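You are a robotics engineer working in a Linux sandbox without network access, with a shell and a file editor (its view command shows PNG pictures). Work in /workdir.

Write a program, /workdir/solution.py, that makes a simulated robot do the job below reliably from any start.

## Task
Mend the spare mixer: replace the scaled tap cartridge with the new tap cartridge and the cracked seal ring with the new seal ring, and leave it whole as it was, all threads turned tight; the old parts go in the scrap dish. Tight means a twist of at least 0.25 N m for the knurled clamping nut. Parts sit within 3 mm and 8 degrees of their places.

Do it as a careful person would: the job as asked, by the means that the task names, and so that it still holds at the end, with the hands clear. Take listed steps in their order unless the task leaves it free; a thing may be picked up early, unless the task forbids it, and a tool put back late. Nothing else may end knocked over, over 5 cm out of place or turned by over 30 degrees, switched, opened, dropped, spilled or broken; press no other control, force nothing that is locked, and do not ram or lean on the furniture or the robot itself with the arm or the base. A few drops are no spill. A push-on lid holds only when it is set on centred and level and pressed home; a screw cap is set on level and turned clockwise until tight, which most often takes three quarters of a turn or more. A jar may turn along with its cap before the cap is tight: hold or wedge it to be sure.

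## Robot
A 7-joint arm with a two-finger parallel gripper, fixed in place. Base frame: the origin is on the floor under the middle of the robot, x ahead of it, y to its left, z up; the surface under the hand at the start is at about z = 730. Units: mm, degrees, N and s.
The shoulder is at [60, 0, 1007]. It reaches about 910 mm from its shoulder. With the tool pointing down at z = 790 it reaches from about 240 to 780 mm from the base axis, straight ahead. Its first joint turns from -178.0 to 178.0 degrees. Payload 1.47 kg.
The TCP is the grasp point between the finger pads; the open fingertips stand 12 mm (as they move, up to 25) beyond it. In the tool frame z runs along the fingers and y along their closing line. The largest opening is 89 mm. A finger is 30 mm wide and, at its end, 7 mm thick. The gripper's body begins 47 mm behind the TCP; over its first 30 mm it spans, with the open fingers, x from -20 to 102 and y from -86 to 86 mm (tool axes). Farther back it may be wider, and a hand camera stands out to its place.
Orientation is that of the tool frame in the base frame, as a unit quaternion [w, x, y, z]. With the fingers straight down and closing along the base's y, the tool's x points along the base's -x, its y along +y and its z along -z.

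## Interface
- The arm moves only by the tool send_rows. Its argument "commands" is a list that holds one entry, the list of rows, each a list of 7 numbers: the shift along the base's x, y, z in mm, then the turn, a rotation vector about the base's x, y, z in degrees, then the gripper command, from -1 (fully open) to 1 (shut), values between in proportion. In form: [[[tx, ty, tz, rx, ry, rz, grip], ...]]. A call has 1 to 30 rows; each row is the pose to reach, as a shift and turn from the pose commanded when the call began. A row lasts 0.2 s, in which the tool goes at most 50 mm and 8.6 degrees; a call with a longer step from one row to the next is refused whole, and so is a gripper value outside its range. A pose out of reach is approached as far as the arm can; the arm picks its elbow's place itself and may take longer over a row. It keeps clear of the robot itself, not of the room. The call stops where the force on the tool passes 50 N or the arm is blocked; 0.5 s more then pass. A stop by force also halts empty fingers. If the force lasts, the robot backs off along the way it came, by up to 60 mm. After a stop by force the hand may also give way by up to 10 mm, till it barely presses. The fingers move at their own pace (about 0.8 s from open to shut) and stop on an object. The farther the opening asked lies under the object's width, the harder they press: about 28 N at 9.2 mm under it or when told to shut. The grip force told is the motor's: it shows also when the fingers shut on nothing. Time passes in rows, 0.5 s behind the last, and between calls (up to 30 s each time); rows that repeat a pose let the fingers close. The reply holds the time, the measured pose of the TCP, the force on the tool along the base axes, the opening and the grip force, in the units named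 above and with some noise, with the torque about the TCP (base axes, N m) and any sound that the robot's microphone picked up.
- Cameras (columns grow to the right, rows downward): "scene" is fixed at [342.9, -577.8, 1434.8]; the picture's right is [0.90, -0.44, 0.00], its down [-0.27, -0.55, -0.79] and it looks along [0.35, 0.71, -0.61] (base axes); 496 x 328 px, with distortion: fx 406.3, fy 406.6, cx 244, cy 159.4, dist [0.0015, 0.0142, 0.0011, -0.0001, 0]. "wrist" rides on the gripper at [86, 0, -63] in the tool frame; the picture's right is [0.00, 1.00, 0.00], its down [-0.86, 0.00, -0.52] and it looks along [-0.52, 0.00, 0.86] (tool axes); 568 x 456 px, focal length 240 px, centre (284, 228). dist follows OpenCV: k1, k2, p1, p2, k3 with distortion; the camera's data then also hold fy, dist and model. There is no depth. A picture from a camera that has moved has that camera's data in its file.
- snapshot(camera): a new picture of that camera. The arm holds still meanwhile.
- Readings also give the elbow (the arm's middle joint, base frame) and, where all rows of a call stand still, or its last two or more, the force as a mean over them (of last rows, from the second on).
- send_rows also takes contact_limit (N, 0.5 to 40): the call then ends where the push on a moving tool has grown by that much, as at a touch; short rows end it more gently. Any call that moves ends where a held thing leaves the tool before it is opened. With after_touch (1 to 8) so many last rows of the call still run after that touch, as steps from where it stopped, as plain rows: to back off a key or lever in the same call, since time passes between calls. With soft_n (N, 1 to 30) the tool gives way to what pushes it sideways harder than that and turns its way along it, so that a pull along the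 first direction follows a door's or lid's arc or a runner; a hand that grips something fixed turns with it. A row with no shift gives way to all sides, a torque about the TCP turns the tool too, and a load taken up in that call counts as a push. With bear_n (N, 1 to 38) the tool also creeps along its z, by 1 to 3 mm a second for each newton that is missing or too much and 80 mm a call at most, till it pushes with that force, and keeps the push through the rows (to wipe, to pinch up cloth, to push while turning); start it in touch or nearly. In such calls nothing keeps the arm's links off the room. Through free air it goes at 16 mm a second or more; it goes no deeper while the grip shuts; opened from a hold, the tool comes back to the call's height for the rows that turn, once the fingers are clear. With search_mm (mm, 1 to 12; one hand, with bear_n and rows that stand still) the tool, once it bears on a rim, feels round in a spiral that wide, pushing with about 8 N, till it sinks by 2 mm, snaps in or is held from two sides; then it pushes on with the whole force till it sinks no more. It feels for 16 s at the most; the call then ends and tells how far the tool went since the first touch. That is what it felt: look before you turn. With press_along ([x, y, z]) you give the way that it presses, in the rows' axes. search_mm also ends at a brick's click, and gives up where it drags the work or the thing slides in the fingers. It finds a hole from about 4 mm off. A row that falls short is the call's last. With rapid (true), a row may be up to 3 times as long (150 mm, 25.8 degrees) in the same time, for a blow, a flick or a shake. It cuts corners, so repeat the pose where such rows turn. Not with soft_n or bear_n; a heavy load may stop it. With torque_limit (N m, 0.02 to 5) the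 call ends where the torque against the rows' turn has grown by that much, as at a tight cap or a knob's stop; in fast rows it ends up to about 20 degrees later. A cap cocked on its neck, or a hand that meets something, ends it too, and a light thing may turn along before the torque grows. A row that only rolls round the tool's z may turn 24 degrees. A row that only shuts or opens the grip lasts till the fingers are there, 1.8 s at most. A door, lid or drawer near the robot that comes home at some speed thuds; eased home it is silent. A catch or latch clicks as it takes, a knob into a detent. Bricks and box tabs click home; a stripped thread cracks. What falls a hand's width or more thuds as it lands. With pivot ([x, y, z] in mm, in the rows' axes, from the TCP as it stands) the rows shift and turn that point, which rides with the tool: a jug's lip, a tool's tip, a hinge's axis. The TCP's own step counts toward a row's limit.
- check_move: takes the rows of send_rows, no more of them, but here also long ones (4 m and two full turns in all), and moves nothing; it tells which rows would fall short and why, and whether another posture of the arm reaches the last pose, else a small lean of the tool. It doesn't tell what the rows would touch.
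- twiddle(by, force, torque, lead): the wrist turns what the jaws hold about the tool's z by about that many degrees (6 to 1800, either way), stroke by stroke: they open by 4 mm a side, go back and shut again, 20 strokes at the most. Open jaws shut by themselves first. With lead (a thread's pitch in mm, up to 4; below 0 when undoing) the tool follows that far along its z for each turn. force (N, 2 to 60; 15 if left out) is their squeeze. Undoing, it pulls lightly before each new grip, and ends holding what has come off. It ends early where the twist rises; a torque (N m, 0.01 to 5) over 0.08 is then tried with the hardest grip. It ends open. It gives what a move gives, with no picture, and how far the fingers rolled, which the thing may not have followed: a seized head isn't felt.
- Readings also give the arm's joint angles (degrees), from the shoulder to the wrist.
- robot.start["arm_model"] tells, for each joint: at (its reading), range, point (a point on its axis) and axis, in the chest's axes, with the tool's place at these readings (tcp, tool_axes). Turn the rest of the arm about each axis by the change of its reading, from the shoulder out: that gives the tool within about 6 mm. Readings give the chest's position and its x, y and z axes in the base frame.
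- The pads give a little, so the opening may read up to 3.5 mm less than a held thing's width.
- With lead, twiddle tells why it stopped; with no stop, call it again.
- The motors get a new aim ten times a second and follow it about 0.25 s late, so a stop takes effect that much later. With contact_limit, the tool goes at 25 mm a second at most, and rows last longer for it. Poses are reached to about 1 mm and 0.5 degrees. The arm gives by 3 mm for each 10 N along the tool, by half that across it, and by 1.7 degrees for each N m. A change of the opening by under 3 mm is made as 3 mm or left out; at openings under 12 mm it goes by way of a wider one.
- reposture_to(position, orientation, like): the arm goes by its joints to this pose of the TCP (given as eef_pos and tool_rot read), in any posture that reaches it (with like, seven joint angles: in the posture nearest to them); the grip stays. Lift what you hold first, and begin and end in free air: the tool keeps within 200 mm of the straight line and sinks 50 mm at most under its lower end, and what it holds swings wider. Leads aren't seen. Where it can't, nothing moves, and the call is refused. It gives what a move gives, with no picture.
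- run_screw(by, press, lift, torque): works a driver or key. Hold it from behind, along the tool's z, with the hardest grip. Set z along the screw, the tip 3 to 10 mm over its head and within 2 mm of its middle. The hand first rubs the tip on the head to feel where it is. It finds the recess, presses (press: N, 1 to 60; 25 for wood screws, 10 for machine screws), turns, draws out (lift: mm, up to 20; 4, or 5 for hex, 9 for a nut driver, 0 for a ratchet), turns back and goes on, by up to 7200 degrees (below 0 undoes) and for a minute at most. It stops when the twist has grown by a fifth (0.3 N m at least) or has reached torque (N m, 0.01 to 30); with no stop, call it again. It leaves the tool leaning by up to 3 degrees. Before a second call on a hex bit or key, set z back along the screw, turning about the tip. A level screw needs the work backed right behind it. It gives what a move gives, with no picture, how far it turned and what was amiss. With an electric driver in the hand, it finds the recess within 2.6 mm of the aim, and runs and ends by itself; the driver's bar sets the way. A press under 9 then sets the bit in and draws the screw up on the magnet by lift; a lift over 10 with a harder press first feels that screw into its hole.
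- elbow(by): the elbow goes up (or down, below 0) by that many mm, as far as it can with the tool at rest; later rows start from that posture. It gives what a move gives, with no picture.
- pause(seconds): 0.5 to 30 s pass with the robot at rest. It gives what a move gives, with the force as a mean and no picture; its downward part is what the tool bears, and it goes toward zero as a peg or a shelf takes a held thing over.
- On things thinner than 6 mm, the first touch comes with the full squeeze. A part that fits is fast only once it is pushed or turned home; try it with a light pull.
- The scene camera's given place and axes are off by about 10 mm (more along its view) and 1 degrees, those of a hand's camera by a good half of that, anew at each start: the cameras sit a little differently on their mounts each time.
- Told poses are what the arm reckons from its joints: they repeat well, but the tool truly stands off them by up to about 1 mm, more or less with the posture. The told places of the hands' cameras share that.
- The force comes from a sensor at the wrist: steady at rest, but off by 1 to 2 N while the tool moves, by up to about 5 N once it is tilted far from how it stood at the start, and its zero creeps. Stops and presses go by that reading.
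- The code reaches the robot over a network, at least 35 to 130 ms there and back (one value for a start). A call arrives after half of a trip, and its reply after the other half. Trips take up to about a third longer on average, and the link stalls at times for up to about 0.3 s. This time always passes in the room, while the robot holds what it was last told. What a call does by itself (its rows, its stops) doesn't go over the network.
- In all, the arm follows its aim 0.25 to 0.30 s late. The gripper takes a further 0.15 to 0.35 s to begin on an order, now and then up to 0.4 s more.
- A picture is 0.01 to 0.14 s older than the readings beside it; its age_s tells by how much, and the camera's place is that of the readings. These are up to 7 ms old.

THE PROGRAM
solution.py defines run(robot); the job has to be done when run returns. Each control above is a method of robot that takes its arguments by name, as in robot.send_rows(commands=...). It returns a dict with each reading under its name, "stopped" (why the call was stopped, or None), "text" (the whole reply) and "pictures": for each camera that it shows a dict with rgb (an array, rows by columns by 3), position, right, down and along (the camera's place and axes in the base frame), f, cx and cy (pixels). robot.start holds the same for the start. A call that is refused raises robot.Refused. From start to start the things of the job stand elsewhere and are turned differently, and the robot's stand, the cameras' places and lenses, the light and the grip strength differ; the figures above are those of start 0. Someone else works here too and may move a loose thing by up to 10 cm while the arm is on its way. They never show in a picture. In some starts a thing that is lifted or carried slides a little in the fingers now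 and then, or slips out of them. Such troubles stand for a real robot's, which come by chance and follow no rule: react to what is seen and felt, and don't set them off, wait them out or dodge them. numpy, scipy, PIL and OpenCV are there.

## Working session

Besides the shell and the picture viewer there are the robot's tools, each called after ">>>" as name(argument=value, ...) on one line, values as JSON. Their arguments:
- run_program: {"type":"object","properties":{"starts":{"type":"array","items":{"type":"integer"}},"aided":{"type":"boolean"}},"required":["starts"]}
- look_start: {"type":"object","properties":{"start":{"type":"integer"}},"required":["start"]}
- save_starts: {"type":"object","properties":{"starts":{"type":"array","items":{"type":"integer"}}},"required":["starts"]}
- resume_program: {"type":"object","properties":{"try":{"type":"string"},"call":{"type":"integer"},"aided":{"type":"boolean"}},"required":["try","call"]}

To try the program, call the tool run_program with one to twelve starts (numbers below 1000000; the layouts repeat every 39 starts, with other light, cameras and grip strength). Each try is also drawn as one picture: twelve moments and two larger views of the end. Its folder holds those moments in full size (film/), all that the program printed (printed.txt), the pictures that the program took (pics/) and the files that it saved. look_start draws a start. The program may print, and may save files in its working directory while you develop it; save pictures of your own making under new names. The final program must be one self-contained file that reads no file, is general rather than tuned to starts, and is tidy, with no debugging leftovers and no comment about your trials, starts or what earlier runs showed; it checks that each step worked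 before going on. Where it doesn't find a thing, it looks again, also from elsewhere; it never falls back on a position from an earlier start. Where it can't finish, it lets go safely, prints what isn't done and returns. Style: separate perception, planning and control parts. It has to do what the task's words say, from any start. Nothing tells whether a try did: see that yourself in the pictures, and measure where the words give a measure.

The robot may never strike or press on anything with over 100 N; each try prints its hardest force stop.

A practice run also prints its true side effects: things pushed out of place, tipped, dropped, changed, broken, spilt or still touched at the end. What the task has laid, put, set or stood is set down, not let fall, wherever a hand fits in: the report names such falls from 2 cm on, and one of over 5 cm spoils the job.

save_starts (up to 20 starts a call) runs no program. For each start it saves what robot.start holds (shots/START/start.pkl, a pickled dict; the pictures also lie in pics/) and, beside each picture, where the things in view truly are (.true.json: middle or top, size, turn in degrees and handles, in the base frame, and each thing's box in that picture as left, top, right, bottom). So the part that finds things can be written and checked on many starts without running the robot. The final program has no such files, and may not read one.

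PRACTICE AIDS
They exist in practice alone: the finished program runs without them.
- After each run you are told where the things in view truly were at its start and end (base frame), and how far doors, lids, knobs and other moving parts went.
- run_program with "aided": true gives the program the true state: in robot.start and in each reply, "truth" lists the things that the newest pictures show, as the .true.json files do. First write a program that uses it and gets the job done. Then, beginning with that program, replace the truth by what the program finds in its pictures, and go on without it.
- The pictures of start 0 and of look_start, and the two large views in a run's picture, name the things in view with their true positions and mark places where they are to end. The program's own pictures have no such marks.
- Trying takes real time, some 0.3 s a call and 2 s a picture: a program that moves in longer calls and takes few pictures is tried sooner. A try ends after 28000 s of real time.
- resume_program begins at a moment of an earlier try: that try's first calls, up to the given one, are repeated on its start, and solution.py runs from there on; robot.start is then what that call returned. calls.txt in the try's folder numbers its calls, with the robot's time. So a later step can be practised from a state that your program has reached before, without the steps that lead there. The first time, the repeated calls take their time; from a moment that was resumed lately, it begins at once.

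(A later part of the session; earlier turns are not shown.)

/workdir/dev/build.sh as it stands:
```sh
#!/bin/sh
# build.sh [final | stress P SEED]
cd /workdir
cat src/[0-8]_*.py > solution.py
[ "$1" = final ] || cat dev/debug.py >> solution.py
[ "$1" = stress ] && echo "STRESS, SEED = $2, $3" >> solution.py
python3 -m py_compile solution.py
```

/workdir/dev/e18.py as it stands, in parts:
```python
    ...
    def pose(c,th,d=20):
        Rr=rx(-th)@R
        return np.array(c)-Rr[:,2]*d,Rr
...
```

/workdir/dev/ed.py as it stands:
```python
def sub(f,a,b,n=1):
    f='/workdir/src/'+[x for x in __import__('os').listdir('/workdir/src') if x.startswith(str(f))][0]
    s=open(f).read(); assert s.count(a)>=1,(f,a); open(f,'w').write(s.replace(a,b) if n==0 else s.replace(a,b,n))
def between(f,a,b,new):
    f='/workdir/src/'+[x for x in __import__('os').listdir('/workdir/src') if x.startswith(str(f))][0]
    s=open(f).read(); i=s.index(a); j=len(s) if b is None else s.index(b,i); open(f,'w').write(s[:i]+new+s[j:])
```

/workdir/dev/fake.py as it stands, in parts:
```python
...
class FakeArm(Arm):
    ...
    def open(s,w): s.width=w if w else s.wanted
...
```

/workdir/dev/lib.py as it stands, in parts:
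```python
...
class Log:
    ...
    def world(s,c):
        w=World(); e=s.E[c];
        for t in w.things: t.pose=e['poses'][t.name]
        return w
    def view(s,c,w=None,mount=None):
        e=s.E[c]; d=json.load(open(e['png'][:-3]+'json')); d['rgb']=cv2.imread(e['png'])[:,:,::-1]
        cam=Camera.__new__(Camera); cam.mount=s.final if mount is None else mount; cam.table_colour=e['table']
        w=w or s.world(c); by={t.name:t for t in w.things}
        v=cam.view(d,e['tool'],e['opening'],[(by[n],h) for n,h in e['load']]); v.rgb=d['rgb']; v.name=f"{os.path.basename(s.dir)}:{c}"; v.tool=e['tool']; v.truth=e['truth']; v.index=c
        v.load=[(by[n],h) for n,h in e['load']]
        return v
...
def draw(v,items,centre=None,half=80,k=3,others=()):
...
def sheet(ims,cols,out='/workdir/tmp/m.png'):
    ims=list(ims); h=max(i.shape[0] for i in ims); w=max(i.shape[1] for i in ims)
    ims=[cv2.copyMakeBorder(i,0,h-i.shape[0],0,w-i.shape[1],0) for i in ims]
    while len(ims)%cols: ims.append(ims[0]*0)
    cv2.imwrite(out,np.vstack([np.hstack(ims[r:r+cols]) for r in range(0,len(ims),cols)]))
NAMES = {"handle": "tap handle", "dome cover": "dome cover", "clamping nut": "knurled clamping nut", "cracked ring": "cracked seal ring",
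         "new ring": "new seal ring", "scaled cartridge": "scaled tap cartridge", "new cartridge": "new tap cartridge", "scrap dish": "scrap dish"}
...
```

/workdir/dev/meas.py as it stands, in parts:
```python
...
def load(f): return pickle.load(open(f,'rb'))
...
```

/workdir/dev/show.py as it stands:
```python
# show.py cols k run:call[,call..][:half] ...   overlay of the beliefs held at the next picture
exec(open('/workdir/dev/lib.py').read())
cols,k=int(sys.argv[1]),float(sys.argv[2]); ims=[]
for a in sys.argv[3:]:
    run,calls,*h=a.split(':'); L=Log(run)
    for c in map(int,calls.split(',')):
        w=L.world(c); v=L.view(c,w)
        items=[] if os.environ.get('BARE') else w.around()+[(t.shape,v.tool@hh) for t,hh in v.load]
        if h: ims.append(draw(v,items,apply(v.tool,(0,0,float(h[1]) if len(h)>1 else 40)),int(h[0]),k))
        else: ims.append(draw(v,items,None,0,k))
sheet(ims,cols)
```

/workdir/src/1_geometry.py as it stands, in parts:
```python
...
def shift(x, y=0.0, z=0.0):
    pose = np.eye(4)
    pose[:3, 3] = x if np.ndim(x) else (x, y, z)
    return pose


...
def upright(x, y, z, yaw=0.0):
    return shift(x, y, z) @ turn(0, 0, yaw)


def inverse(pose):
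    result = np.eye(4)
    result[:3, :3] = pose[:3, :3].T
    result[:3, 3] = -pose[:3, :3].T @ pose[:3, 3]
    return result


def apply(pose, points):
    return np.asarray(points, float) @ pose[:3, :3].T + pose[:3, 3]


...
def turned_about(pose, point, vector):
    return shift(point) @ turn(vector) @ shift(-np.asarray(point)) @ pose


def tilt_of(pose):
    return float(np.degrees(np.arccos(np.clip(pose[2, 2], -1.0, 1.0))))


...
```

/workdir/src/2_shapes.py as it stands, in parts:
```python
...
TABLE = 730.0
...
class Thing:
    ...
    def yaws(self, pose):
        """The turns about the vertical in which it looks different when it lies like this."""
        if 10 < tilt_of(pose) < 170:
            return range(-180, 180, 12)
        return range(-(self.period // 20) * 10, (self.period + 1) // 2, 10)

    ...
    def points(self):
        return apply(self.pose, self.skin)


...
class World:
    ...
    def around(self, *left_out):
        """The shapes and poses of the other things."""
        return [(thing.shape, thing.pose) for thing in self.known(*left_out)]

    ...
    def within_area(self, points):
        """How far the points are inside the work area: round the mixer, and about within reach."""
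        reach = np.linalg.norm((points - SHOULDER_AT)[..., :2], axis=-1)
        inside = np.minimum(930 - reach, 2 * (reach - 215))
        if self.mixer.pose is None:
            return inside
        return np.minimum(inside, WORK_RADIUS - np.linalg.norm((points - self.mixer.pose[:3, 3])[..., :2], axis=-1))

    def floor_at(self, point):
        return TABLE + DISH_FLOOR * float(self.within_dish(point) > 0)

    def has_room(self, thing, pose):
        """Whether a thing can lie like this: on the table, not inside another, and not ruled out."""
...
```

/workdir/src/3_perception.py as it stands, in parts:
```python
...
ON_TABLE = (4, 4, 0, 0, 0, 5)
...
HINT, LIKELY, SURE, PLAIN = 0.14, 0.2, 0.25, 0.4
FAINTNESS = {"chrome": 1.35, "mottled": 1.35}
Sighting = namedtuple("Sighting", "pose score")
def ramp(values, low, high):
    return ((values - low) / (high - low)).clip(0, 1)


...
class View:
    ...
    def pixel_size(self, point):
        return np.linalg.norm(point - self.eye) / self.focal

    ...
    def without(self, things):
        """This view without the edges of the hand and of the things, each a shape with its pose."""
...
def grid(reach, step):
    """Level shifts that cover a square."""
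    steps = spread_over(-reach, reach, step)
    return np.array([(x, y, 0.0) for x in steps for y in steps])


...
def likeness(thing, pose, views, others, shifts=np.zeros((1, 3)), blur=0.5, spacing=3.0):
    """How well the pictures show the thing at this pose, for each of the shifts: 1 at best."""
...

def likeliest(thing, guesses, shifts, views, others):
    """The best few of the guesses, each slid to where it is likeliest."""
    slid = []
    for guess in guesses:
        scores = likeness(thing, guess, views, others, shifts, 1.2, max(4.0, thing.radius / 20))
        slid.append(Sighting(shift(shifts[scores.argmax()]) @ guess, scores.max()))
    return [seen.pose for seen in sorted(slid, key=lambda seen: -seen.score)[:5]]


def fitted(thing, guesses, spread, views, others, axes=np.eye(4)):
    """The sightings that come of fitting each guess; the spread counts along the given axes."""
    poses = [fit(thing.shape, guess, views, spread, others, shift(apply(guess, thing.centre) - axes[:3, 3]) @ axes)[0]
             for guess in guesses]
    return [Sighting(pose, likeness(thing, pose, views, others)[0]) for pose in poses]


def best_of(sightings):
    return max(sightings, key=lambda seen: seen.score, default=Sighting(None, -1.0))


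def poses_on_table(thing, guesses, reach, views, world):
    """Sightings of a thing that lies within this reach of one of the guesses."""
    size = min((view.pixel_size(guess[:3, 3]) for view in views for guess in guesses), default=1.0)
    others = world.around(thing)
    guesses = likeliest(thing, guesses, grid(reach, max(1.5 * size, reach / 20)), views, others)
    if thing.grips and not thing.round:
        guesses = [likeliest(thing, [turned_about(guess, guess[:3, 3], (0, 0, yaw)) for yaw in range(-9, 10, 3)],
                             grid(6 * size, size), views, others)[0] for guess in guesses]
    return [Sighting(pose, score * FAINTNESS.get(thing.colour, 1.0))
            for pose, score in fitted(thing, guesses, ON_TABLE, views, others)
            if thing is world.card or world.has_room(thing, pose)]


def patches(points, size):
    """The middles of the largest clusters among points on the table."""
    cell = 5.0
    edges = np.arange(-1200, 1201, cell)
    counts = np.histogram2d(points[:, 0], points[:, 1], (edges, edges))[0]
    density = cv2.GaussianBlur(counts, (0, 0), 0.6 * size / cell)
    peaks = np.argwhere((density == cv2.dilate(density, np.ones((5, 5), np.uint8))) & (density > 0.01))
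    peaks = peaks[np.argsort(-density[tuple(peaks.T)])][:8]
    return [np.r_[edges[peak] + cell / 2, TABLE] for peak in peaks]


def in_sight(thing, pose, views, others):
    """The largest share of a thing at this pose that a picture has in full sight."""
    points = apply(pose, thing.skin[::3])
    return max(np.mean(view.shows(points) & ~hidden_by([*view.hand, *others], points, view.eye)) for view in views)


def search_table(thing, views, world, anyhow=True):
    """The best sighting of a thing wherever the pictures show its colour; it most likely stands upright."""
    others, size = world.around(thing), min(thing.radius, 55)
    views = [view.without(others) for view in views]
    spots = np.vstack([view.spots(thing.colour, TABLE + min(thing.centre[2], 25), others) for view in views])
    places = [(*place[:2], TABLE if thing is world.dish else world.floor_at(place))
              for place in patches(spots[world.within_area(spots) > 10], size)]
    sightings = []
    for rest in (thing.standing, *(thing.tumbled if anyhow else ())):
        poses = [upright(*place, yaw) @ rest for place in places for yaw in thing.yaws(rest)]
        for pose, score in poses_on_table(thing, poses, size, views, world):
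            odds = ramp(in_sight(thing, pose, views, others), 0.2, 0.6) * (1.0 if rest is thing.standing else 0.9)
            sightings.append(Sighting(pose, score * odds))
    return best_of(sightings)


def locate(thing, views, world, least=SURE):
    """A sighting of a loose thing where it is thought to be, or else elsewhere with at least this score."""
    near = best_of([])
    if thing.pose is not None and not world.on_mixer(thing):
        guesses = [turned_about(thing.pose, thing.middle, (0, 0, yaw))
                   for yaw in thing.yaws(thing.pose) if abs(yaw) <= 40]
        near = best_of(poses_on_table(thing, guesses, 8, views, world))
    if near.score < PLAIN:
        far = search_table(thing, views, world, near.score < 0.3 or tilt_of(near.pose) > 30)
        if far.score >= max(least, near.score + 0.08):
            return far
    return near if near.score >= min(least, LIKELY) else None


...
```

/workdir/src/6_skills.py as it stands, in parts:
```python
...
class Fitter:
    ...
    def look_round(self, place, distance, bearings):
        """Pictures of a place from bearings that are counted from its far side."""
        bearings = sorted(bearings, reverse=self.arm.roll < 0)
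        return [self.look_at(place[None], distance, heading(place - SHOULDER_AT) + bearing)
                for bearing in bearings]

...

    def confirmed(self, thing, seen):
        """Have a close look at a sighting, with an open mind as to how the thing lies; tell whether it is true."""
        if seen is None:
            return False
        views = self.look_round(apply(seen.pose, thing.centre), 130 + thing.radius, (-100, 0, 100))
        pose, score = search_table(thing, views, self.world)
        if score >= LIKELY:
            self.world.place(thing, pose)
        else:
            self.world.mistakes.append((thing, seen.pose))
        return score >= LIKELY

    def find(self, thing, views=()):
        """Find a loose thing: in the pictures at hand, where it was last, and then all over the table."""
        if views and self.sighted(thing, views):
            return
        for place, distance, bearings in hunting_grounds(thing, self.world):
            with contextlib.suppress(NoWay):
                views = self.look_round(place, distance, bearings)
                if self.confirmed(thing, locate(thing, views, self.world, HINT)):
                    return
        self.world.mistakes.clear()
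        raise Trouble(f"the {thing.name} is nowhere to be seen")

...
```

View /workdir/tmp/m.png

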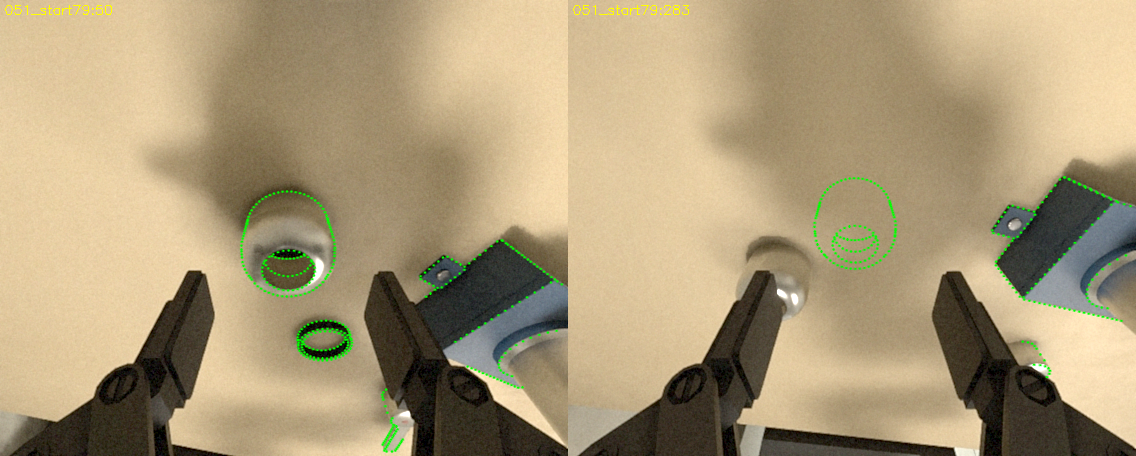

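```bash
cd /workdir; cat dev/ed.py; python3 dev/show.py 2 1 051_start45:286 051_start82:294,300 051_start78:165
```

```text
def sub(f,a,b,n=1):
    f='/workdir/src/'+[x for x in __import__('os').listdir('/workdir/src') if x.startswith(str(f))][0]
    s=open(f).read(); assert s.count(a)>=1,(f,a); open(f,'w').write(s.replace(a,b) if n==0 else s.replace(a,b,n))
def between(f,a,b,new):
    f='/workdir/src/'+[x for x in __import__('os').listdir('/workdir/src') if x.startswith(str(f))][0]
    s=open(f).read(); i=s.index(a); j=len(s) if b is None else s.index(b,i); open(f,'w').write(s[:i]+new+s[j:])
```

View /workdir/tmp/m.png

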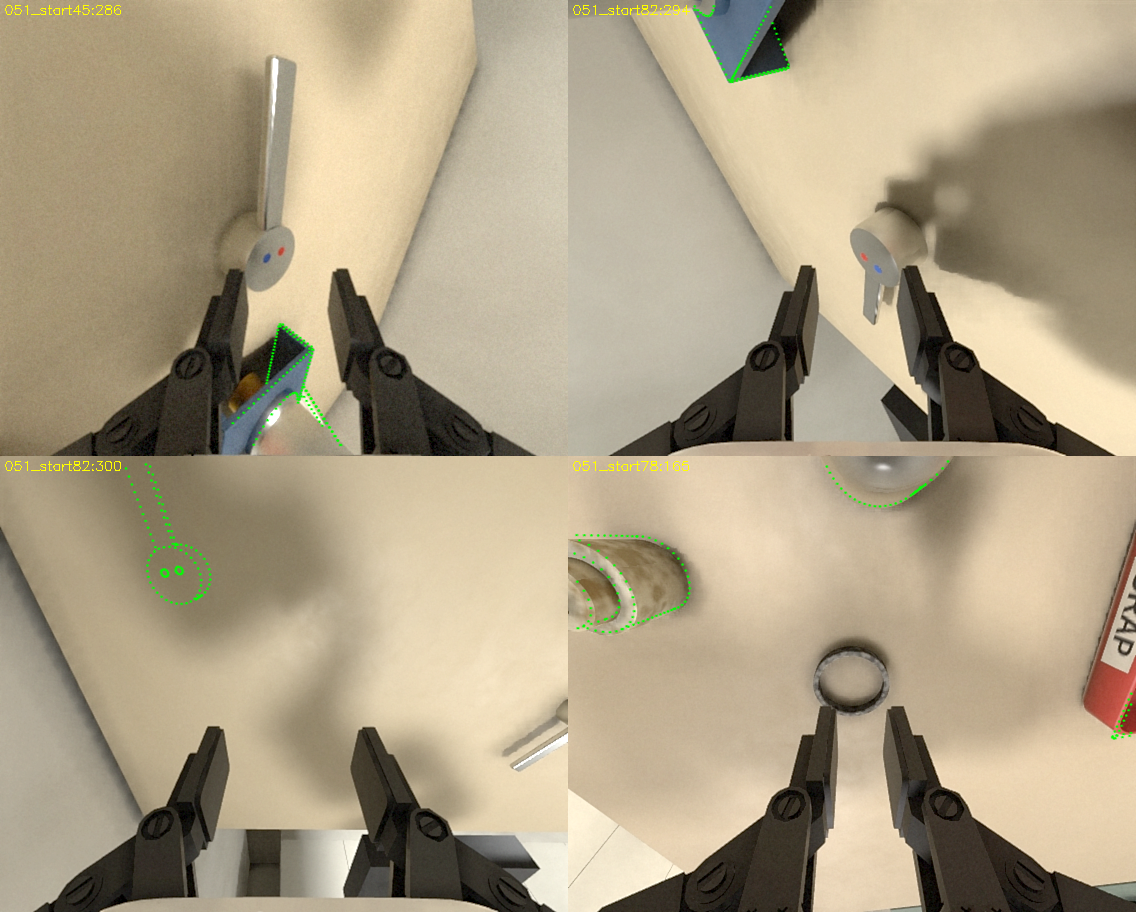

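```bash
cd /workdir; sed -n '/^ 131/,/^ 187/p' runs/051_start78/trace.txt | cut -c1-190 | head -50; grep mixer runs/051_start78/trace.txt | head -2;  python3 dev/show.py 3 2 051_start78:148,167,213:90
```

```text
 131    locate scaled cartridge [129, 131] 0.44 [ 538.2 -189.6  764. ] yaw -148 tilt 0 | err [ 0.2  1.4 -0. ] truth yaw -150 tilt 0 0.4s
 131    ring on cracked ring [129, 131] 0.41 dir 0 exp -35 z -1 [ 538.9 -190.2  733. ] yaw -170 tilt 0 | err [-0.1  0.8 -1. ] truth yaw -151 tilt 0
 131   shift_aside scaled cartridge
 131    take scaled cartridge
 131     transfer w 34.7 lean 0 roll 7 0.3s
 134      locate scaled cartridge [134] 0.54 [ 538.6 -189.3  764. ] yaw -149 tilt 0 | err [ 0.6  1.7 -0. ] truth yaw -150 tilt 0 0.2s
 134     grasp scaled cartridge
 136      held w 34.3 [ 538.9 -190.   783.8] lean 0 j7 -0/7
 137    put
 139     hold kept 0.32 [412.7 -90.5 844.3] yaw -120 tilt 0 | err [-0.3  0.5  0.3] truth yaw -122 tilt 0
 142       * send_rows {'contact_limit': 3} [414.  -91.1 784.2] F [0.1 0.  0.2] w 34.3 j7 -15 stopped in row 12: touch
 145      locate scaled cartridge [145] 0.45 [412.9 -90.  764. ] yaw -121 tilt 0 | err [-0.1  1.  -0. ] truth yaw -122 tilt 0 0.2s
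 145  scrap_old_parts
 145   scrap cracked ring
 145    take cracked ring
 145     transfer w 5.6 lean 18 roll -3 6.7s
 148      locate cracked ring [148] 0.35/0.36 [ 542.7 -186.2  733. ] yaw -170 tilt 0 | err [ 3.7  4.8 -1. ] truth yaw -151 tilt 0 BADEST 0.2s
 148     grasp cracked ring
 151      held w 5.6 [ 534.2 -205.1  758.7] lean 18 j7 -9/-2
 152    put
 153        * send_rows {} [ 556.4 -201.6  850.3] F [ 0.4 -0.2 -0.3] w 0.0 j7 -2 stopped in row 8: the held thing left the tool
 153      TROUBLE Lost the part slipped out of the fingers at [ 556.4 -201.6  850.3] w 0.0
 153  let_go
 156  scrap_old_parts
 158    locate cracked ring [158] 0.44 [ 496.7 -177.8  734. ] yaw -0 tilt 0 | err [0.7 0.2 0. ] truth yaw -53 tilt 180 0.2s
 159        * elbow {'by': 200} [ 563.3 -236.   903. ] F [ 0.2 -0.3 -0.2] w 22.0 j7 56 out of reach, approached as far as the arm can: row 1
 165     confirmed True 0.34 [ 500.2 -172.6  734. ] yaw -0 tilt 0 | err [4.2 5.4 0. ] truth yaw -53 tilt 180 BADEST
 165   scrap cracked ring
 165    take cracked ring
 165     transfer w 5.6 lean 18 roll 4 7.3s
 167      locate cracked ring [167] 0.38/0.37 [ 502.8 -173.   734. ] yaw -0 tilt 0 | err [6.8 5.  0. ] truth yaw -53 tilt 180 BADEST 0.2s
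 167     grasp cracked ring
 170      held w 5.6 [ 493.6 -191.6  758.5] lean 18 j7 -3/4
 171    put
 173     hold kept 0.36 [ 701.9 -162.9  814. ] yaw 119 tilt 0 | err [-1.1  2.1 -1. ] truth yaw -94 tilt 178
 173      locate scrap dish [173] 0.51 [ 705.4 -165.9  743.8] yaw -92 tilt 0 | err [-0.6  2.1  0. ] truth yaw -92 tilt 0 0.2s
 176       * send_rows {'contact_limit': 3} [ 688.7 -175.6  762.7] F [ 0.2 -0.6  0.4] w 5.2 j7 34 stopped in row 13: touch
 179      locate cracked ring [179] 0.60 [ 707.5 -165.3  738. ] yaw 118 tilt 0 | err [0.5 1.7 0. ] truth yaw -94 tilt 180 0.0s
 179  scrap_old_parts
 179   scrap scaled cartridge
 179    take scaled cartridge
 179     transfer w 34.7 lean 0 roll 1 0.2s
 182      locate scaled cartridge [182] 0.49 [412.9 -90.3 764. ] yaw -118 tilt 0 | err [-0.1  0.7 -0. ] truth yaw -122 tilt 0 0.2s
 182     grasp scaled cartridge
 185      held w 34.6 [413.9 -90.2 783.6] lean 0 j7 -1/-0
 186    put
 187        * send_rows {} [413.9 -90.9 868.4] F [ 0.3 -0.1  0.1] w 22.0 j7 2 stopped in row 4: the held thing left the tool
  13  mixer [664.2  59.4 730. ] -89.3 mount [ 76.1  -4.7 -61.5]
 396  check_mixer
```

View /workdir/tmp/m.png

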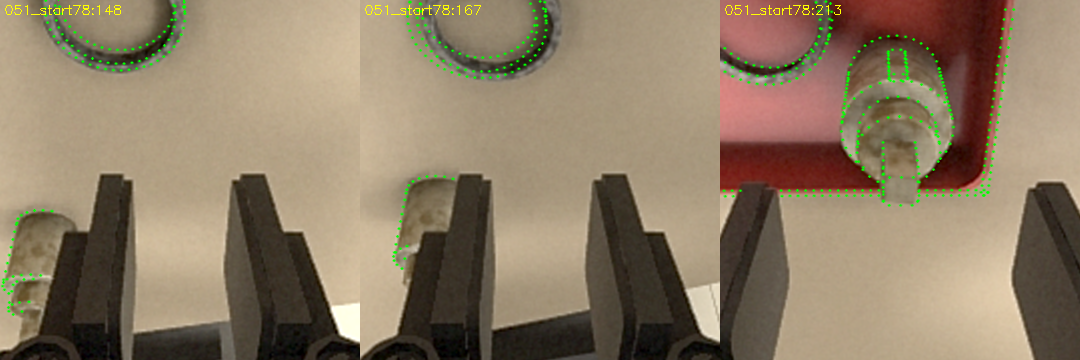

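```bash
cd /workdir; sed -n 1,200p dev/lib.py
```

```text
import glob,pickle,os,sys,json,time
import numpy as np,cv2
np.set_printoptions(precision=2,suppress=True,linewidth=200,legacy="1.25")
for _f in sorted(glob.glob('/workdir/src/[0-7]_*.py')): exec(compile(open(_f).read(),_f,'exec'))
class Log:
    def __init__(s,run):
        s.dir=f'/workdir/runs/{run}' if '_start' in run else glob.glob(f'/workdir/runs/{run}*')[0]; L=pickle.load(open(s.dir+'/log.pkl','rb'))
        P=sorted(glob.glob(s.dir+'/pics/*_wrist.png'),key=lambda p:int(os.path.basename(p).split('_')[0]))
        s.E={}; P=P[-len(L):] if os.path.exists(s.dir+'/trace.txt') and len(P)>len(L)+1 else P
        for e,p in zip(L,P): e['png']=p; s.E[e['call']]=e
        s.final=L[-1]['mount']
    def world(s,c):
        w=World(); e=s.E[c];
        for t in w.things: t.pose=e['poses'][t.name]
        return w
    def view(s,c,w=None,mount=None):
        e=s.E[c]; d=json.load(open(e['png'][:-3]+'json')); d['rgb']=cv2.imread(e['png'])[:,:,::-1]
        cam=Camera.__new__(Camera); cam.mount=s.final if mount is None else mount; cam.table_colour=e['table']
        w=w or s.world(c); by={t.name:t for t in w.things}
        v=cam.view(d,e['tool'],e['opening'],[(by[n],h) for n,h in e['load']]); v.rgb=d['rgb']; v.name=f"{os.path.basename(s.dir)}:{c}"; v.tool=e['tool']; v.truth=e['truth']; v.index=c
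        v.load=[(by[n],h) for n,h in e['load']]
        return v
def bright(rgb):
    im=rgb.astype(np.float32); im=im/np.percentile(im,97)
    return np.clip(im**0.7*235,0,255).astype(np.uint8)[:,:,::-1]
def draw(v,items,centre=None,half=80,k=3,others=()):
    if centre is None: x0=y0=0; size=(int(568*k),int(456*k))
    else: x0,y0=np.round(v.project(np.array(centre,float))).astype(int)-half; size=(int(2*half*k),)*2
    im=cv2.warpAffine(bright(v.rgb),np.array([[k,0,-x0*k],[0,k,-y0*k]],float),size,flags=cv2.INTER_CUBIC)
    for i,(sh,po) in enumerate(items):
        P,N=v.outline(sh,po,[it for j,it in enumerate(items) if j!=i]+list(others),4)
        for u in v.project(apply(po,P)):
            cv2.circle(im,tuple(np.round((u-[x0,y0])*k*16).astype(int)),int(8+2*k),(0,255,0),-1,cv2.LINE_AA,4)
    cv2.putText(im,v.name,(4,14),0,0.45,(0,255,255),1)
    return im
def sheet(ims,cols,out='/workdir/tmp/m.png'):
    ims=list(ims); h=max(i.shape[0] for i in ims); w=max(i.shape[1] for i in ims)
    ims=[cv2.copyMakeBorder(i,0,h-i.shape[0],0,w-i.shape[1],0) for i in ims]
    while len(ims)%cols: ims.append(ims[0]*0)
    cv2.imwrite(out,np.vstack([np.hstack(ims[r:r+cols]) for r in range(0,len(ims),cols)]))
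NAMES = {"handle": "tap handle", "dome cover": "dome cover", "clamping nut": "knurled clamping nut", "cracked ring": "cracked seal ring",
         "new ring": "new seal ring", "scaled cartridge": "scaled tap cartridge", "new cartridge": "new tap cartridge", "scrap dish": "scrap dish"}
def true_pose(t,truth):
    r=truth.get(NAMES.get(t.name))
    if not r or r.get('tilt',0)>2: return None
    if t.name=='scrap dish':
        c=r.get('top',r.get('centre')); return upright(c[0],c[1],730,r['yaw'])
    return shift(np.array(r['centre'],float))@turn(0,0,r['yaw'])@shift(-t.centre)
def layout(s):
    l=pickle.load(open('/workdir/dev/layouts.pkl','rb'))[s]; w=World(); w.assembled_at(l['mixer'])

    for n in ('card','dish','new_cartridge','new_ring'): getattr(w,n).pose=l[n]
    y=apply(inverse(w.mixer.pose),w.card.pose[:3,3])[1]
    if y<140: w.card.pose=shift(w.mixer.pose[:3,1]*min(140-y,40))@w.card.pose
    return w
def closeups(run,name,lo,hi,n=6,mm=55,px=200,model=None):
    """the nearest views of a thing by its true place"""
    L=Log(run); c=[]
    for k,e in L.E.items():
        t=e['truth'].get(NAMES[name])
        if t and lo<=k<=hi:
            C=np.array(t['centre'],float); loc=apply(inverse(e['tool']@L.final),C)
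            if loc[2]>0 and (np.abs(loc[:2])<loc[2]*np.array((0.9,0.7))).all(): c.append((np.linalg.norm(loc),k,C,round(heading((e['tool']@L.final)[:3,3]-C)/35)))
    out=[];seen=set()
    for d,k,C,b in sorted(c,key=lambda x:x[0]):
        if b in seen or len(out)>=n: continue
        seen.add(b); v=L.view(k); h=int(mm/v.pixel_size(C)); out.append(draw(v,model(v,C) if model else [],C,h,px/h))
    return out
```

```bash
cd /workdir; cat > tmp/a.py <<'E'
exec(open('/workdir/dev/lib.py').read())
L=Log('051_start78'); ims=[]
for cs in ([148],[158],[161,163,165],[167]):
    cs=[c for c in cs if c in L.E] or cs
    w=L.world(cs[-1]); V=[L.view(c,w) for c in cs]; t=w.old_ring
    tr=V[-1].truth['cracked seal ring']; T=upright(*tr['centre'][:2],730)
    o=w.around(t)
    s=search_table(t,V,w)
    f=fitted(t,[T],ON_TABLE,V,o)[0]
    print(cs,'search',s.pose[:3,3]-T[:3,3],'%.2f'%s.score,'from truth',f.pose[:3,3]-T[:3,3],'%.2f'%f.score, 'at truth %.2f'%likeness(t,T,V,o)[0])
    for v in V[:2]:
        ims+= [draw(v,[(t.shape,s.pose)],T[:3,3],45,3),draw(v,[(t.shape,f.pose)],T[:3,3],45,3)]
sheet(ims,4)
E
python3 -c "
import pickle;print([e['call'] for e in pickle.load(open('runs/051_start78/log.pkl','rb')) if 140<e['call']<170])"; python3 tmp/a.py
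```

```text
[145, 148, 158, 161, 163, 165, 167]
[148] search [2.32 4.41 0.  ] 0.36 from truth [-0.33  1.48  0.  ] 0.47 at truth 0.29
[158] search [0.65 0.17 0.  ] 0.44 from truth [0.66 0.21 0.  ] 0.44 at truth 0.42
[161, 163, 165] search [4.18 5.39 0.  ] 0.34 from truth [0.49 1.31 0.  ] 0.46 at truth 0.29
[167] search [6.27 5.27 0.  ] 0.37 from truth [0.21 1.51 0.  ] 0.45 at truth 0.29
```

View /workdir/tmp/m.png

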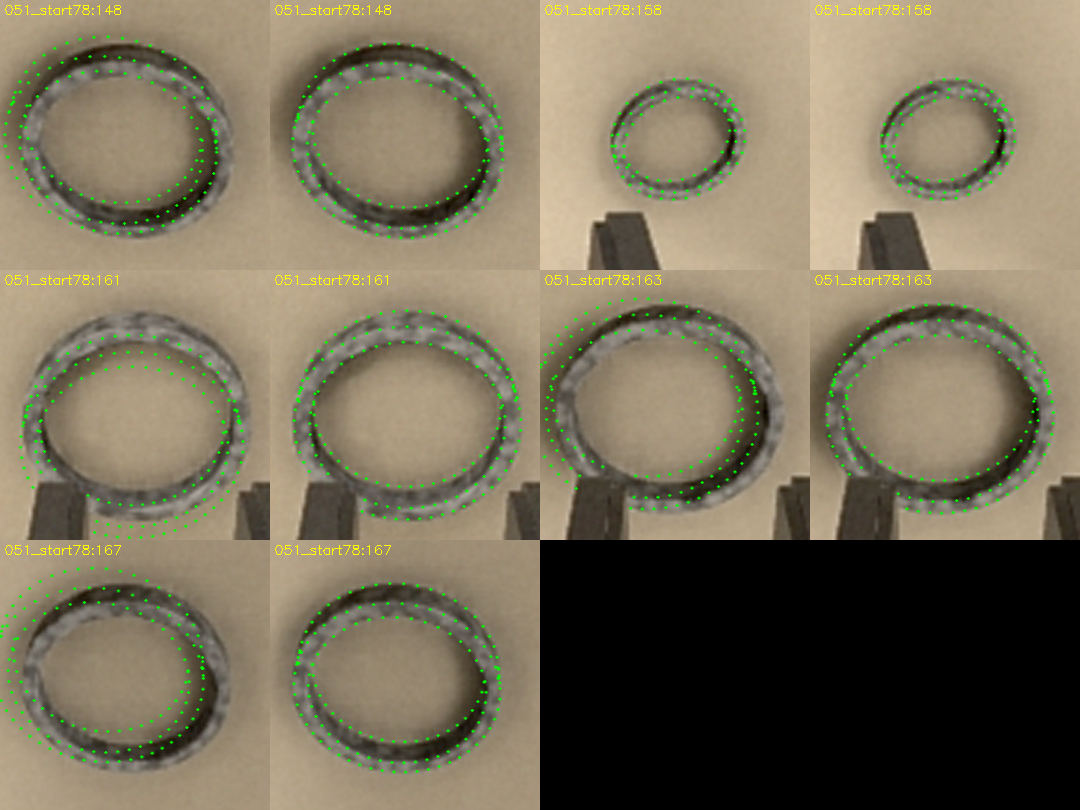

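```bash
cd /workdir; cp -r src /tmp/src_051; cat > dev/bench5.py <<'E'
# near-locate accuracy: bench5.py NAME runs...
exec(open('/workdir/dev/lib.py').read())
if os.environ.get('PATCH'): exec(open(os.environ['PATCH']).read())
name=sys.argv[1]; rng=np.random.default_rng(0); E=[]; t0=time.time()
for run in sorted(d for r in sys.argv[2:] for d in glob.glob(f'/workdir/runs/{r}_*')):
    try: L=Log(os.path.basename(run))
    except Exception: continue
    n=0
    for c,e in L.E.items():
        if c<20 or name in [x for x,_ in e['load']]: continue
        w=L.world(c); t=[x for x in w.things if x.name==name][0]; r=e['truth'].get(NAMES[name])
        if not r or r['centre'][2]>800 or 2<r.get('tilt',0)<178 or (r['tilt']>170 and 'ring' not in name): continue
        T=upright(*r['centre'][:2],w.floor_at(np.array(r['centre'],float)),r['yaw'])@shift(-t.centre*(1,1,0))
        loc=apply(inverse(e['tool']@L.final),r['centre'])
        if not(0<loc[2]<215 and (np.abs(loc[:2])<loc[2]*0.45).all()): continue
        v=L.view(c,w)
        if in_sight(t,T,[v],w.around(t))<0.6: continue
        t.pose=shift(*rng.normal(0,2,2),0)@T
        g=[turned_about(t.pose,t.middle,(0,0,y)) for y in t.yaws(t.pose) if abs(y)<=40]
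        s=best_of(poses_on_table(t,g,8,[v],w))
        d=99 if s.pose is None else np.linalg.norm((s.pose-T)[:2,3])
        E.append((d,s.score,v.name)); n+=1
        if n>=3: break
d=np.array([e[0] for e in E]); sc=np.array([e[1] for e in E])
print(name,len(E),'err pct 50/90/max',np.percentile(d,[50,90,100]),'>3:',(d>3).sum(),'score 5/50',np.percentile(sc,[5,50]),'%.0fs'%(time.time()-t0))
print([(round(a,1),round(b,2),c) for a,b,c in E if a>3][:12])
E
cat > tmp/p1.py <<'E'
def likeliest(thing, guesses, shifts, views, others, blur=1.2):
    slid = []
    for guess in guesses:
        scores = likeness(thing, guess, views, others, shifts, blur, max(4.0, thing.radius / 20))
        slid.append(Sighting(shift(shifts[scores.argmax()]) @ guess, scores.max()))
    return [seen.pose for seen in sorted(slid, key=lambda seen: -seen.score)[:5]]
def poses_on_table(thing, guesses, reach, views, world):
    size = min((view.pixel_size(guess[:3, 3]) for view in views for guess in guesses), default=1.0)
    others = world.around(thing)
    guesses = likeliest(thing, guesses, grid(reach, max(1.5 * size, reach / 20)), views, others)
    if thing.round:
        guesses += likeliest(thing, guesses, grid(14 * size, 0.7 * size), views, others, 0.5)
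    elif thing.grips:
        guesses = [likeliest(thing, [turned_about(guess, guess[:3, 3], (0, 0, yaw)) for yaw in range(-9, 10, 3)],
                             grid(6 * size, size), views, others)[0] for guess in guesses]
    return [Sighting(pose, score * FAINTNESS.get(thing.colour, 1.0))
            for pose, score in fitted(thing, guesses, ON_TABLE, views, others)
            if thing is world.card or world.has_room(thing, pose)]
E
for n in "cracked ring" "new ring" "dome cover" "clamping nut"; do python3 dev/bench5.py "$n" 038 039 040 041 042 044 051 & PATCH=tmp/p1.py python3 dev/bench5.py "$n" 038 039 040 041 042 044 051 | sed 's/^/P /'; wait; done
```

```text
cracked ring 147 err pct 50/90/max [0.82 1.64 6.83] >3: 9 score 5/50 [0.34 0.47] 43s
[(5.6, 0.33, '038_start1:136'), (5.1, 0.36, '039_start1:134'), (6.2, 0.34, '039_start1:136'), (6.4, 0.36, '040_start58:125'), (5.8, 0.37, '041_start69:127'), (5.2, 0.38, '042_start74:148'), (5.4, 0.3, '044_start1:211'), (6.8, 0.38, '051_start78:131'), (5.0, 0.31, '051_start79:132')]
P cracked ring 147 err pct 50/90/max [0.79 1.48 6.64] >3: 2 score 5/50 [0.36 0.47] 45s
P [(6.6, 0.4, '040_start58:125'), (5.0, 0.31, '051_start79:132')]
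new ring 79 err pct 50/90/max [0.78 1.75 5.42] >3: 1 score 5/50 [0.42 0.52] 41s
[(5.4, 0.38, '044_start3:177')]
P new ring 79 err pct 50/90/max [0.78 1.72 2.26] >3: 0 score 5/50 [0.44 0.52] 42s
P []
dome cover 116 err pct 50/90/max [0.72 1.63 8.55] >3: 2 score 5/50 [0.38 0.51] 47s
[(4.4, 0.36, '051_start79:283'), (8.5, 0.32, '051_start79:284')]
P dome cover 116 err pct 50/90/max [0.72 1.57 2.48] >3: 0 score 5/50 [0.38 0.51] 49s
P []
clamping nut 118 err pct 50/90/max [0.7  1.51 2.04] >3: 0 score 5/50 [0.46 0.55] 49s
[]
P clamping nut 118 err pct 50/90/max [0.7  1.5  2.02] >3: 0 score 5/50 [0.46 0.55] 50s
P []
```

```bash
cd /workdir; cat > tmp/e.py <<'E'
exec(open('/workdir/dev/ed.py').read())
sub(3,'def likeliest(thing, guesses, shifts, views, others):','def likeliest(thing, guesses, shifts, views, others, blur=1.2):')
sub(3,'shifts, 1.2, max(4.0, thing.radius / 20))','shifts, blur, max(4.0, thing.radius / 20))')
sub(3,'''    if thing.grips and not thing.round:
''','''    if thing.round:
        guesses += likeliest(thing, guesses, grid(14 * size, 0.7 * size), views, others, 0.5)
    elif thing.grips:
''')
between(3,'def search_table(','def locate(','''def search_table(thing, views, world, near=None, anyhow=True):
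    """The best sighting of a thing wherever the pictures show its colour.

    It most likely stands upright, and is near the given point.
    """
    others, size = world.around(thing), min(thing.radius, 55)
    views = [view.without(others) for view in views]
    spots = np.vstack([view.spots(thing.colour, TABLE + min(thing.centre[2], 25), others) for view in views])
    spots = spots[world.within_area(spots) > 10]

    def is_off(points):
        return 0 * points[..., 0] if near is None else ramp(np.linalg.norm((points - near)[..., :2], axis=-1), 130, 300)
    places = [(*place[:2], TABLE if thing is world.dish else world.floor_at(place))
              for place in patches(spots, 1 - 0.9 * is_off(spots), size)]
    sightings = []
    for rest in (thing.standing, *(thing.tumbled if anyhow else ())):
        poses = [upright(*place, yaw) @ rest for place in places for yaw in thing.yaws(rest)]
        for pose, score in poses_on_table(thing, poses, size, views, world):
            odds = ramp(in_sight(thing, pose, views, others), 0.2, 0.6) * (1 - 0.35 * is_off(pose[:3, 3]))
            sightings.append(Sighting(pose, score * odds * (1.0 if rest is thing.standing else 0.9)))
    return best_of(sightings)


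''')
sub(3,'''def patches(points, size):
    """The middles of the largest clusters among points on the table."""''','''def patches(points, weights, size):
    """The middles of the heaviest clusters among points on the table."""''')
sub(3,'(edges, edges))[0]','(edges, edges), weights=weights)[0]')
sub(3,'(density > 0.01))','(density > 0.001))')
sub(3,'far = search_table(thing, views, world, near.score < 0.3 or tilt_of(near.pose) > 30)','far = search_table(thing, views, world, thing.last_place, near.score < 0.3 or tilt_of(near.pose) > 30)')
sub(2,'2 * (reach - 215))','2 * (reach - 230))')
between(6,'    def confirmed(','    def find(','''    def confirmed(self, thing, seen):
        """Have a close look at a sighting, with an open mind as to how the thing lies; tell whether it is true."""
        if seen is None:
            return False
        with contextlib.suppress(NoWay):
            place = apply(seen.pose, thing.centre)
            views = self.look_round(place, 130 + thing.radius, (-100, 0, 100))
            pose, score = search_table(thing, views, self.world, place)
            if score >= LIKELY:
                self.world.place(thing, pose)
                return True
        self.world.mistakes.append((thing, seen.pose))
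        return False

''')
E
python3 tmp/e.py; cat > tmp/a.py <<'E'
exec(open('/workdir/dev/lib.py').read())
for run,c,n,lp in (('051_start45',286,'handle',(300,-390,750)),('051_start82',294,'handle',(531,78,750)),('051_start79',283,'dome',(590,183,750))):
    L=Log(run); w=L.world(c); t=getattr(w,n); V=[L.view(c,w)]; t.pose=None; t.last_place=np.array(lp,float)
    s=locate(t,V,w,HINT); print(run,s and (apply(s.pose,t.centre),tilt_of(s.pose),s.score),V[0].truth[NAMES[t.name]]['centre'])
E
python3 tmp/a.py
```

```text
051_start45 (array([ 297.42, -382.36,  746.04]), 90.00000000004742, 0.27398063229980213) [301.0, -389.0, 743.0]
051_start82 (array([734.38, 495.15, 743.  ]), 0.0, 0.321713164299554) [523.0, 63.0, 743.0]
051_start79 (array([521.2 , 228.66, 750.5 ]), 0.0, 0.3401897819136537) [520.0, 229.0, 750.0]
```

```bash
cd /workdir; dev/build.sh stress 0.08 1
```

```text
(no output)
```

>>> run_program(starts=[0,5,8,12,17,23,28,33], aided=true)

```text
start 0: the program ran to its end; ended at 891 s after 350 calls; force stops 0; side effects: none; picture: runs/052_start0/film.png
truly, at the start (base frame, mm): new tap cartridge middle [674.0, 258.0, 764.0], turned 98.0 degrees; new seal ring middle [471.0, 36.0, 734.0], turned 53.0 degrees; dome cover middle [665.0, 58.0, 854.0], turned -90.0 degrees; tap handle middle [665.0, 19.0, 889.0], turned -90.0 degrees; scrap dish top [706.0, -168.0, 734.0], turned -92.0 degrees
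truly, at the end (base frame, mm): dome cover middle [665.0, 58.0, 854.0], turned -93.0 degrees; tap handle middle [665.0, 19.0, 889.0], turned -90.0 degrees; scaled tap cartridge middle [705.0, -182.0, 768.0], turned 148.0 degrees; cracked seal ring middle [704.0, -182.0, 738.0], turned 149.0 degrees; scrap dish top [706.0, -168.0, 734.0], turned -92.0 degrees; tap leaflet middle [921.0, 2.0, 863.0], turned -87.0 degrees; scrap dish middle [706.0, -168.0, 744.0], turned -92.0 degrees
The mixer is mended.

start 5: the program ran to its end; ended at 885 s after 340 calls; force stops 0; side effects: none; picture: runs/052_start5/film.png
truly, at the start (base frame, mm): new tap cartridge middle [742.0, 158.0, 764.0], turned -40.0 degrees; new seal ring middle [479.0, 154.0, 734.0], turned -160.0 degrees; dome cover middle [715.0, 58.0, 854.0], turned -90.0 degrees; tap handle middle [715.0, 19.0, 889.0], turned -90.0 degrees; scrap dish top [702.0, -299.0, 734.0], turned -83.0 degrees
truly, at the end (base frame, mm): dome cover middle [715.0, 58.0, 854.0], turned -89.0 degrees; tap handle middle [715.0, 19.0, 889.0], turned -90.0 degrees; scaled tap cartridge middle [700.0, -301.0, 768.0], turned 128.0 degrees; cracked seal ring middle [699.0, -303.0, 738.0], turned 130.0 degrees; scrap dish top [702.0, -299.0, 734.0], turned -83.0 degrees; tap leaflet middle [974.0, 9.0, 863.0], turned -89.0 degrees; scrap dish middle [702.0, -299.0, 744.0], turned -83.0 degrees
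The mixer is mended.

start 8: the program ran to its end; ended at 893 s after 357 calls; force stops 0; side effects: none; picture: runs/052_start8/film.png
truly, at the start (base frame, mm): new tap cartridge middle [746.0, 312.0, 764.0], turned -19.0 degrees; new seal ring middle [412.0, 171.0, 734.0], turned 35.0 degrees; dome cover middle [615.0, 108.0, 854.0], turned -90.0 degrees; tap handle middle [615.0, 69.0, 889.0], turned -90.0 degrees; scrap dish top [549.0, -189.0, 734.0], turned -65.0 degrees
truly, at the end (base frame, mm): dome cover middle [615.0, 108.0, 854.0], turned 175.0 degrees; tap handle middle [616.0, 69.0, 889.0], turned -89.0 degrees; scaled tap cartridge middle [541.0, -173.0, 768.0], turned -96.0 degrees; cracked seal ring middle [542.0, -174.0, 738.0], turned -92.0 degrees; scrap dish top [549.0, -189.0, 734.0], turned -65.0 degrees; tap leaflet middle [820.0, 4.0, 863.0], turned -101.0 degrees; scrap dish middle [549.0, -189.0, 744.0], turned -65.0 degrees
The mixer is mended.

start 12: the program ran to its end; ended at 1478 s after 453 calls; force stops 2, the hardest at 61 N; side effects: old cartridge was dropped, not set down; picture: runs/052_start12/film.png
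truly, at the start (base frame, mm): new tap cartridge middle [503.0, 97.0, 764.0], turned -45.0 degrees; new seal ring middle [605.0, 166.0, 734.0], turned -57.0 degrees; dome cover middle [615.0, 57.0, 854.0], turned -90.0 degrees; tap handle middle [615.0, 18.0, 889.0], turned -90.0 degrees; scrap dish top [633.0, -156.0, 734.0], turned -68.0 degrees
truly, at the end (base frame, mm): dome cover middle [615.0, 57.0, 854.0], turned -89.0 degrees; tap handle middle [284.0, 38.0, 747.0], turned -175.0 degrees; scaled tap cartridge middle [681.0, -159.0, 752.0], turned -156.0 degrees; cracked seal ring middle [634.0, -173.0, 738.0], turned -60.0 degrees; scrap dish top [636.0, -155.0, 734.0], turned -68.0 degrees; scrap dish middle [636.0, -155.0, 744.0], turned -68.0 degrees; tap leaflet middle [861.0, 61.0, 863.0], turned -88.0 degrees
Not done: press the handle on (the fingers did not get hold of the handle); see that the old parts are in the scrap dish; see that the mixer is whole

start 17: the program ran to its end; ended at 280 s after 117 calls; force stops 0; side effects: none; picture: runs/052_start17/film.png
truly, at the start (base frame, mm): new tap cartridge middle [602.0, 104.0, 764.0], turned 37.0 degrees; new seal ring middle [413.0, -3.0, 734.0], turned 76.0 degrees; dome cover middle [615.0, -42.0, 854.0], turned -90.0 degrees; tap handle middle [615.0, -81.0, 889.0], turned -90.0 degrees; scrap dish top [481.0, -257.0, 734.0], turned -110.0 degrees
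truly, at the end (base frame, mm): new tap cartridge middle [602.0, 104.0, 764.0], turned 37.0 degrees; new seal ring middle [413.0, -3.0, 734.0], turned 76.0 degrees; knurled clamping nut middle [605.0, -43.0, 875.0], turned 153.0 degrees; dome cover middle [615.0, 233.0, 750.0], turned -60.0 degrees; tap handle middle [485.0, 142.0, 743.0], turned 60.0 degrees; scaled tap cartridge middle [614.0, -42.0, 856.0], turned -89.0 degrees; cracked seal ring middle [615.0, -42.0, 836.0], turned -90.0 degrees; scrap dish top [481.0, -257.0, 734.0], turned -110.0 degrees; tap leaflet middle [803.0, -26.0, 863.0], turned -96.0 degrees; scrap dish middle [481.0, -257.0, 744.0], turned -110.0 degrees
Not done: undo the clamping nut (the hand can't get at the clamping nut); take the scaled cartridge and the cracked ring out; put the old parts in the scrap dish; fit the new cartridge; fit the new ring; screw the clamping nut tight; press the dome cover on; press the handle on; see that the old parts are in the scrap dish; see that the mixer is whole

start 23: the program ran to its end; ended at 785 s after 316 calls; force stops 0; side effects: none; picture: runs/052_start23/film.png
truly, at the start (base frame, mm): new tap cartridge middle [616.0, 309.0, 764.0], turned 61.0 degrees; new seal ring middle [469.0, 280.0, 734.0], turned -79.0 degrees; dome cover middle [615.0, 158.0, 854.0], turned -90.0 degrees; tap handle middle [615.0, 119.0, 889.0], turned -90.0 degrees; scrap dish top [552.0, -47.0, 734.0], turned -73.0 degrees
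truly, at the end (base frame, mm): dome cover middle [615.0, 158.0, 854.0], turned -88.0 degrees; tap handle middle [615.0, 119.0, 889.0], turned -90.0 degrees; scaled tap cartridge middle [556.0, -60.0, 768.0], turned 137.0 degrees; cracked seal ring middle [556.0, -61.0, 738.0], turned 139.0 degrees; scrap dish top [552.0, -47.0, 734.0], turned -73.0 degrees; tap leaflet middle [840.0, 170.0, 863.0], turned -90.0 degrees; scrap dish middle [552.0, -47.0, 744.0], turned -73.0 degrees
The mixer is mended.

start 28: the program ran to its end; ended at 2348 s after 854 calls; force stops 0; side effects: none; picture: runs/052_start28/film.png
truly, at the start (base frame, mm): new tap cartridge middle [694.0, 270.0, 764.0], turned 38.0 degrees; new seal ring middle [636.0, 6.0, 734.0], turned 111.0 degrees; dome cover middle [715.0, 58.0, 854.0], turned -90.0 degrees; tap handle middle [715.0, 19.0, 889.0], turned -90.0 degrees; scrap dish top [700.0, -193.0, 734.0], turned -127.0 degrees
truly, at the end (base frame, mm): new tap cartridge middle [714.0, 58.0, 856.0], turned -88.0 degrees; dome cover middle [715.0, 58.0, 854.0], turned -90.0 degrees; tap handle middle [815.0, 19.0, 743.0], turned -103.0 degrees; scaled tap cartridge middle [692.0, -204.0, 768.0], turned 112.0 degrees; cracked seal ring middle [693.0, -204.0, 738.0], turned 113.0 degrees; scrap dish top [700.0, -192.0, 734.0], turned -127.0 degrees; tap leaflet middle [948.0, 15.0, 863.0], turned -83.0 degrees; scrap dish middle [700.0, -192.0, 744.0], turned -127.0 degrees
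Not done: press the handle on (the handle can't be taken as it should); see that the old parts are in the scrap dish; see that the mixer is whole

start 33: the program ran to its end; ended at 322 s after 116 calls; force stops 0; side effects: none; picture: runs/052_start33/film.png
truly, at the start (base frame, mm): new tap cartridge middle [720.0, 298.0, 764.0], turned 69.0 degrees; new seal ring middle [676.0, 203.0, 734.0], turned -155.0 degrees; dome cover middle [665.0, 57.0, 854.0], turned -90.0 degrees; tap handle middle [665.0, 18.0, 889.0], turned -90.0 degrees; scrap dish top [595.0, -178.0, 734.0], turned -98.0 degrees; scrap dish middle [595.0, -178.0, 744.0], turned -98.0 degrees
truly, at the end (base frame, mm): new tap cartridge middle [720.0, 298.0, 764.0], turned 69.0 degrees; new seal ring middle [676.0, 203.0, 734.0], turned -155.0 degrees; dome cover middle [666.0, 57.0, 854.0], turned -92.0 degrees; tap handle middle [666.0, 18.0, 890.0], turned -89.0 degrees; scrap dish top [595.0, -178.0, 734.0], turned -98.0 degrees; tap leaflet middle [839.0, -83.0, 863.0], turned -92.0 degrees; scrap dish middle [595.0, -178.0, 744.0], turned -98.0 degrees
Not done: take the dome cover off (the fingers did not get hold of the dome cover); undo the clamping nut; take the scaled cartridge and the cracked ring out; put the old parts in the scrap dish; fit the new cartridge; fit the new ring; screw the clamping nut tight; press the dome cover on; press the handle on; see that the old parts are in the scrap dish; see that the mixer is whole
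```

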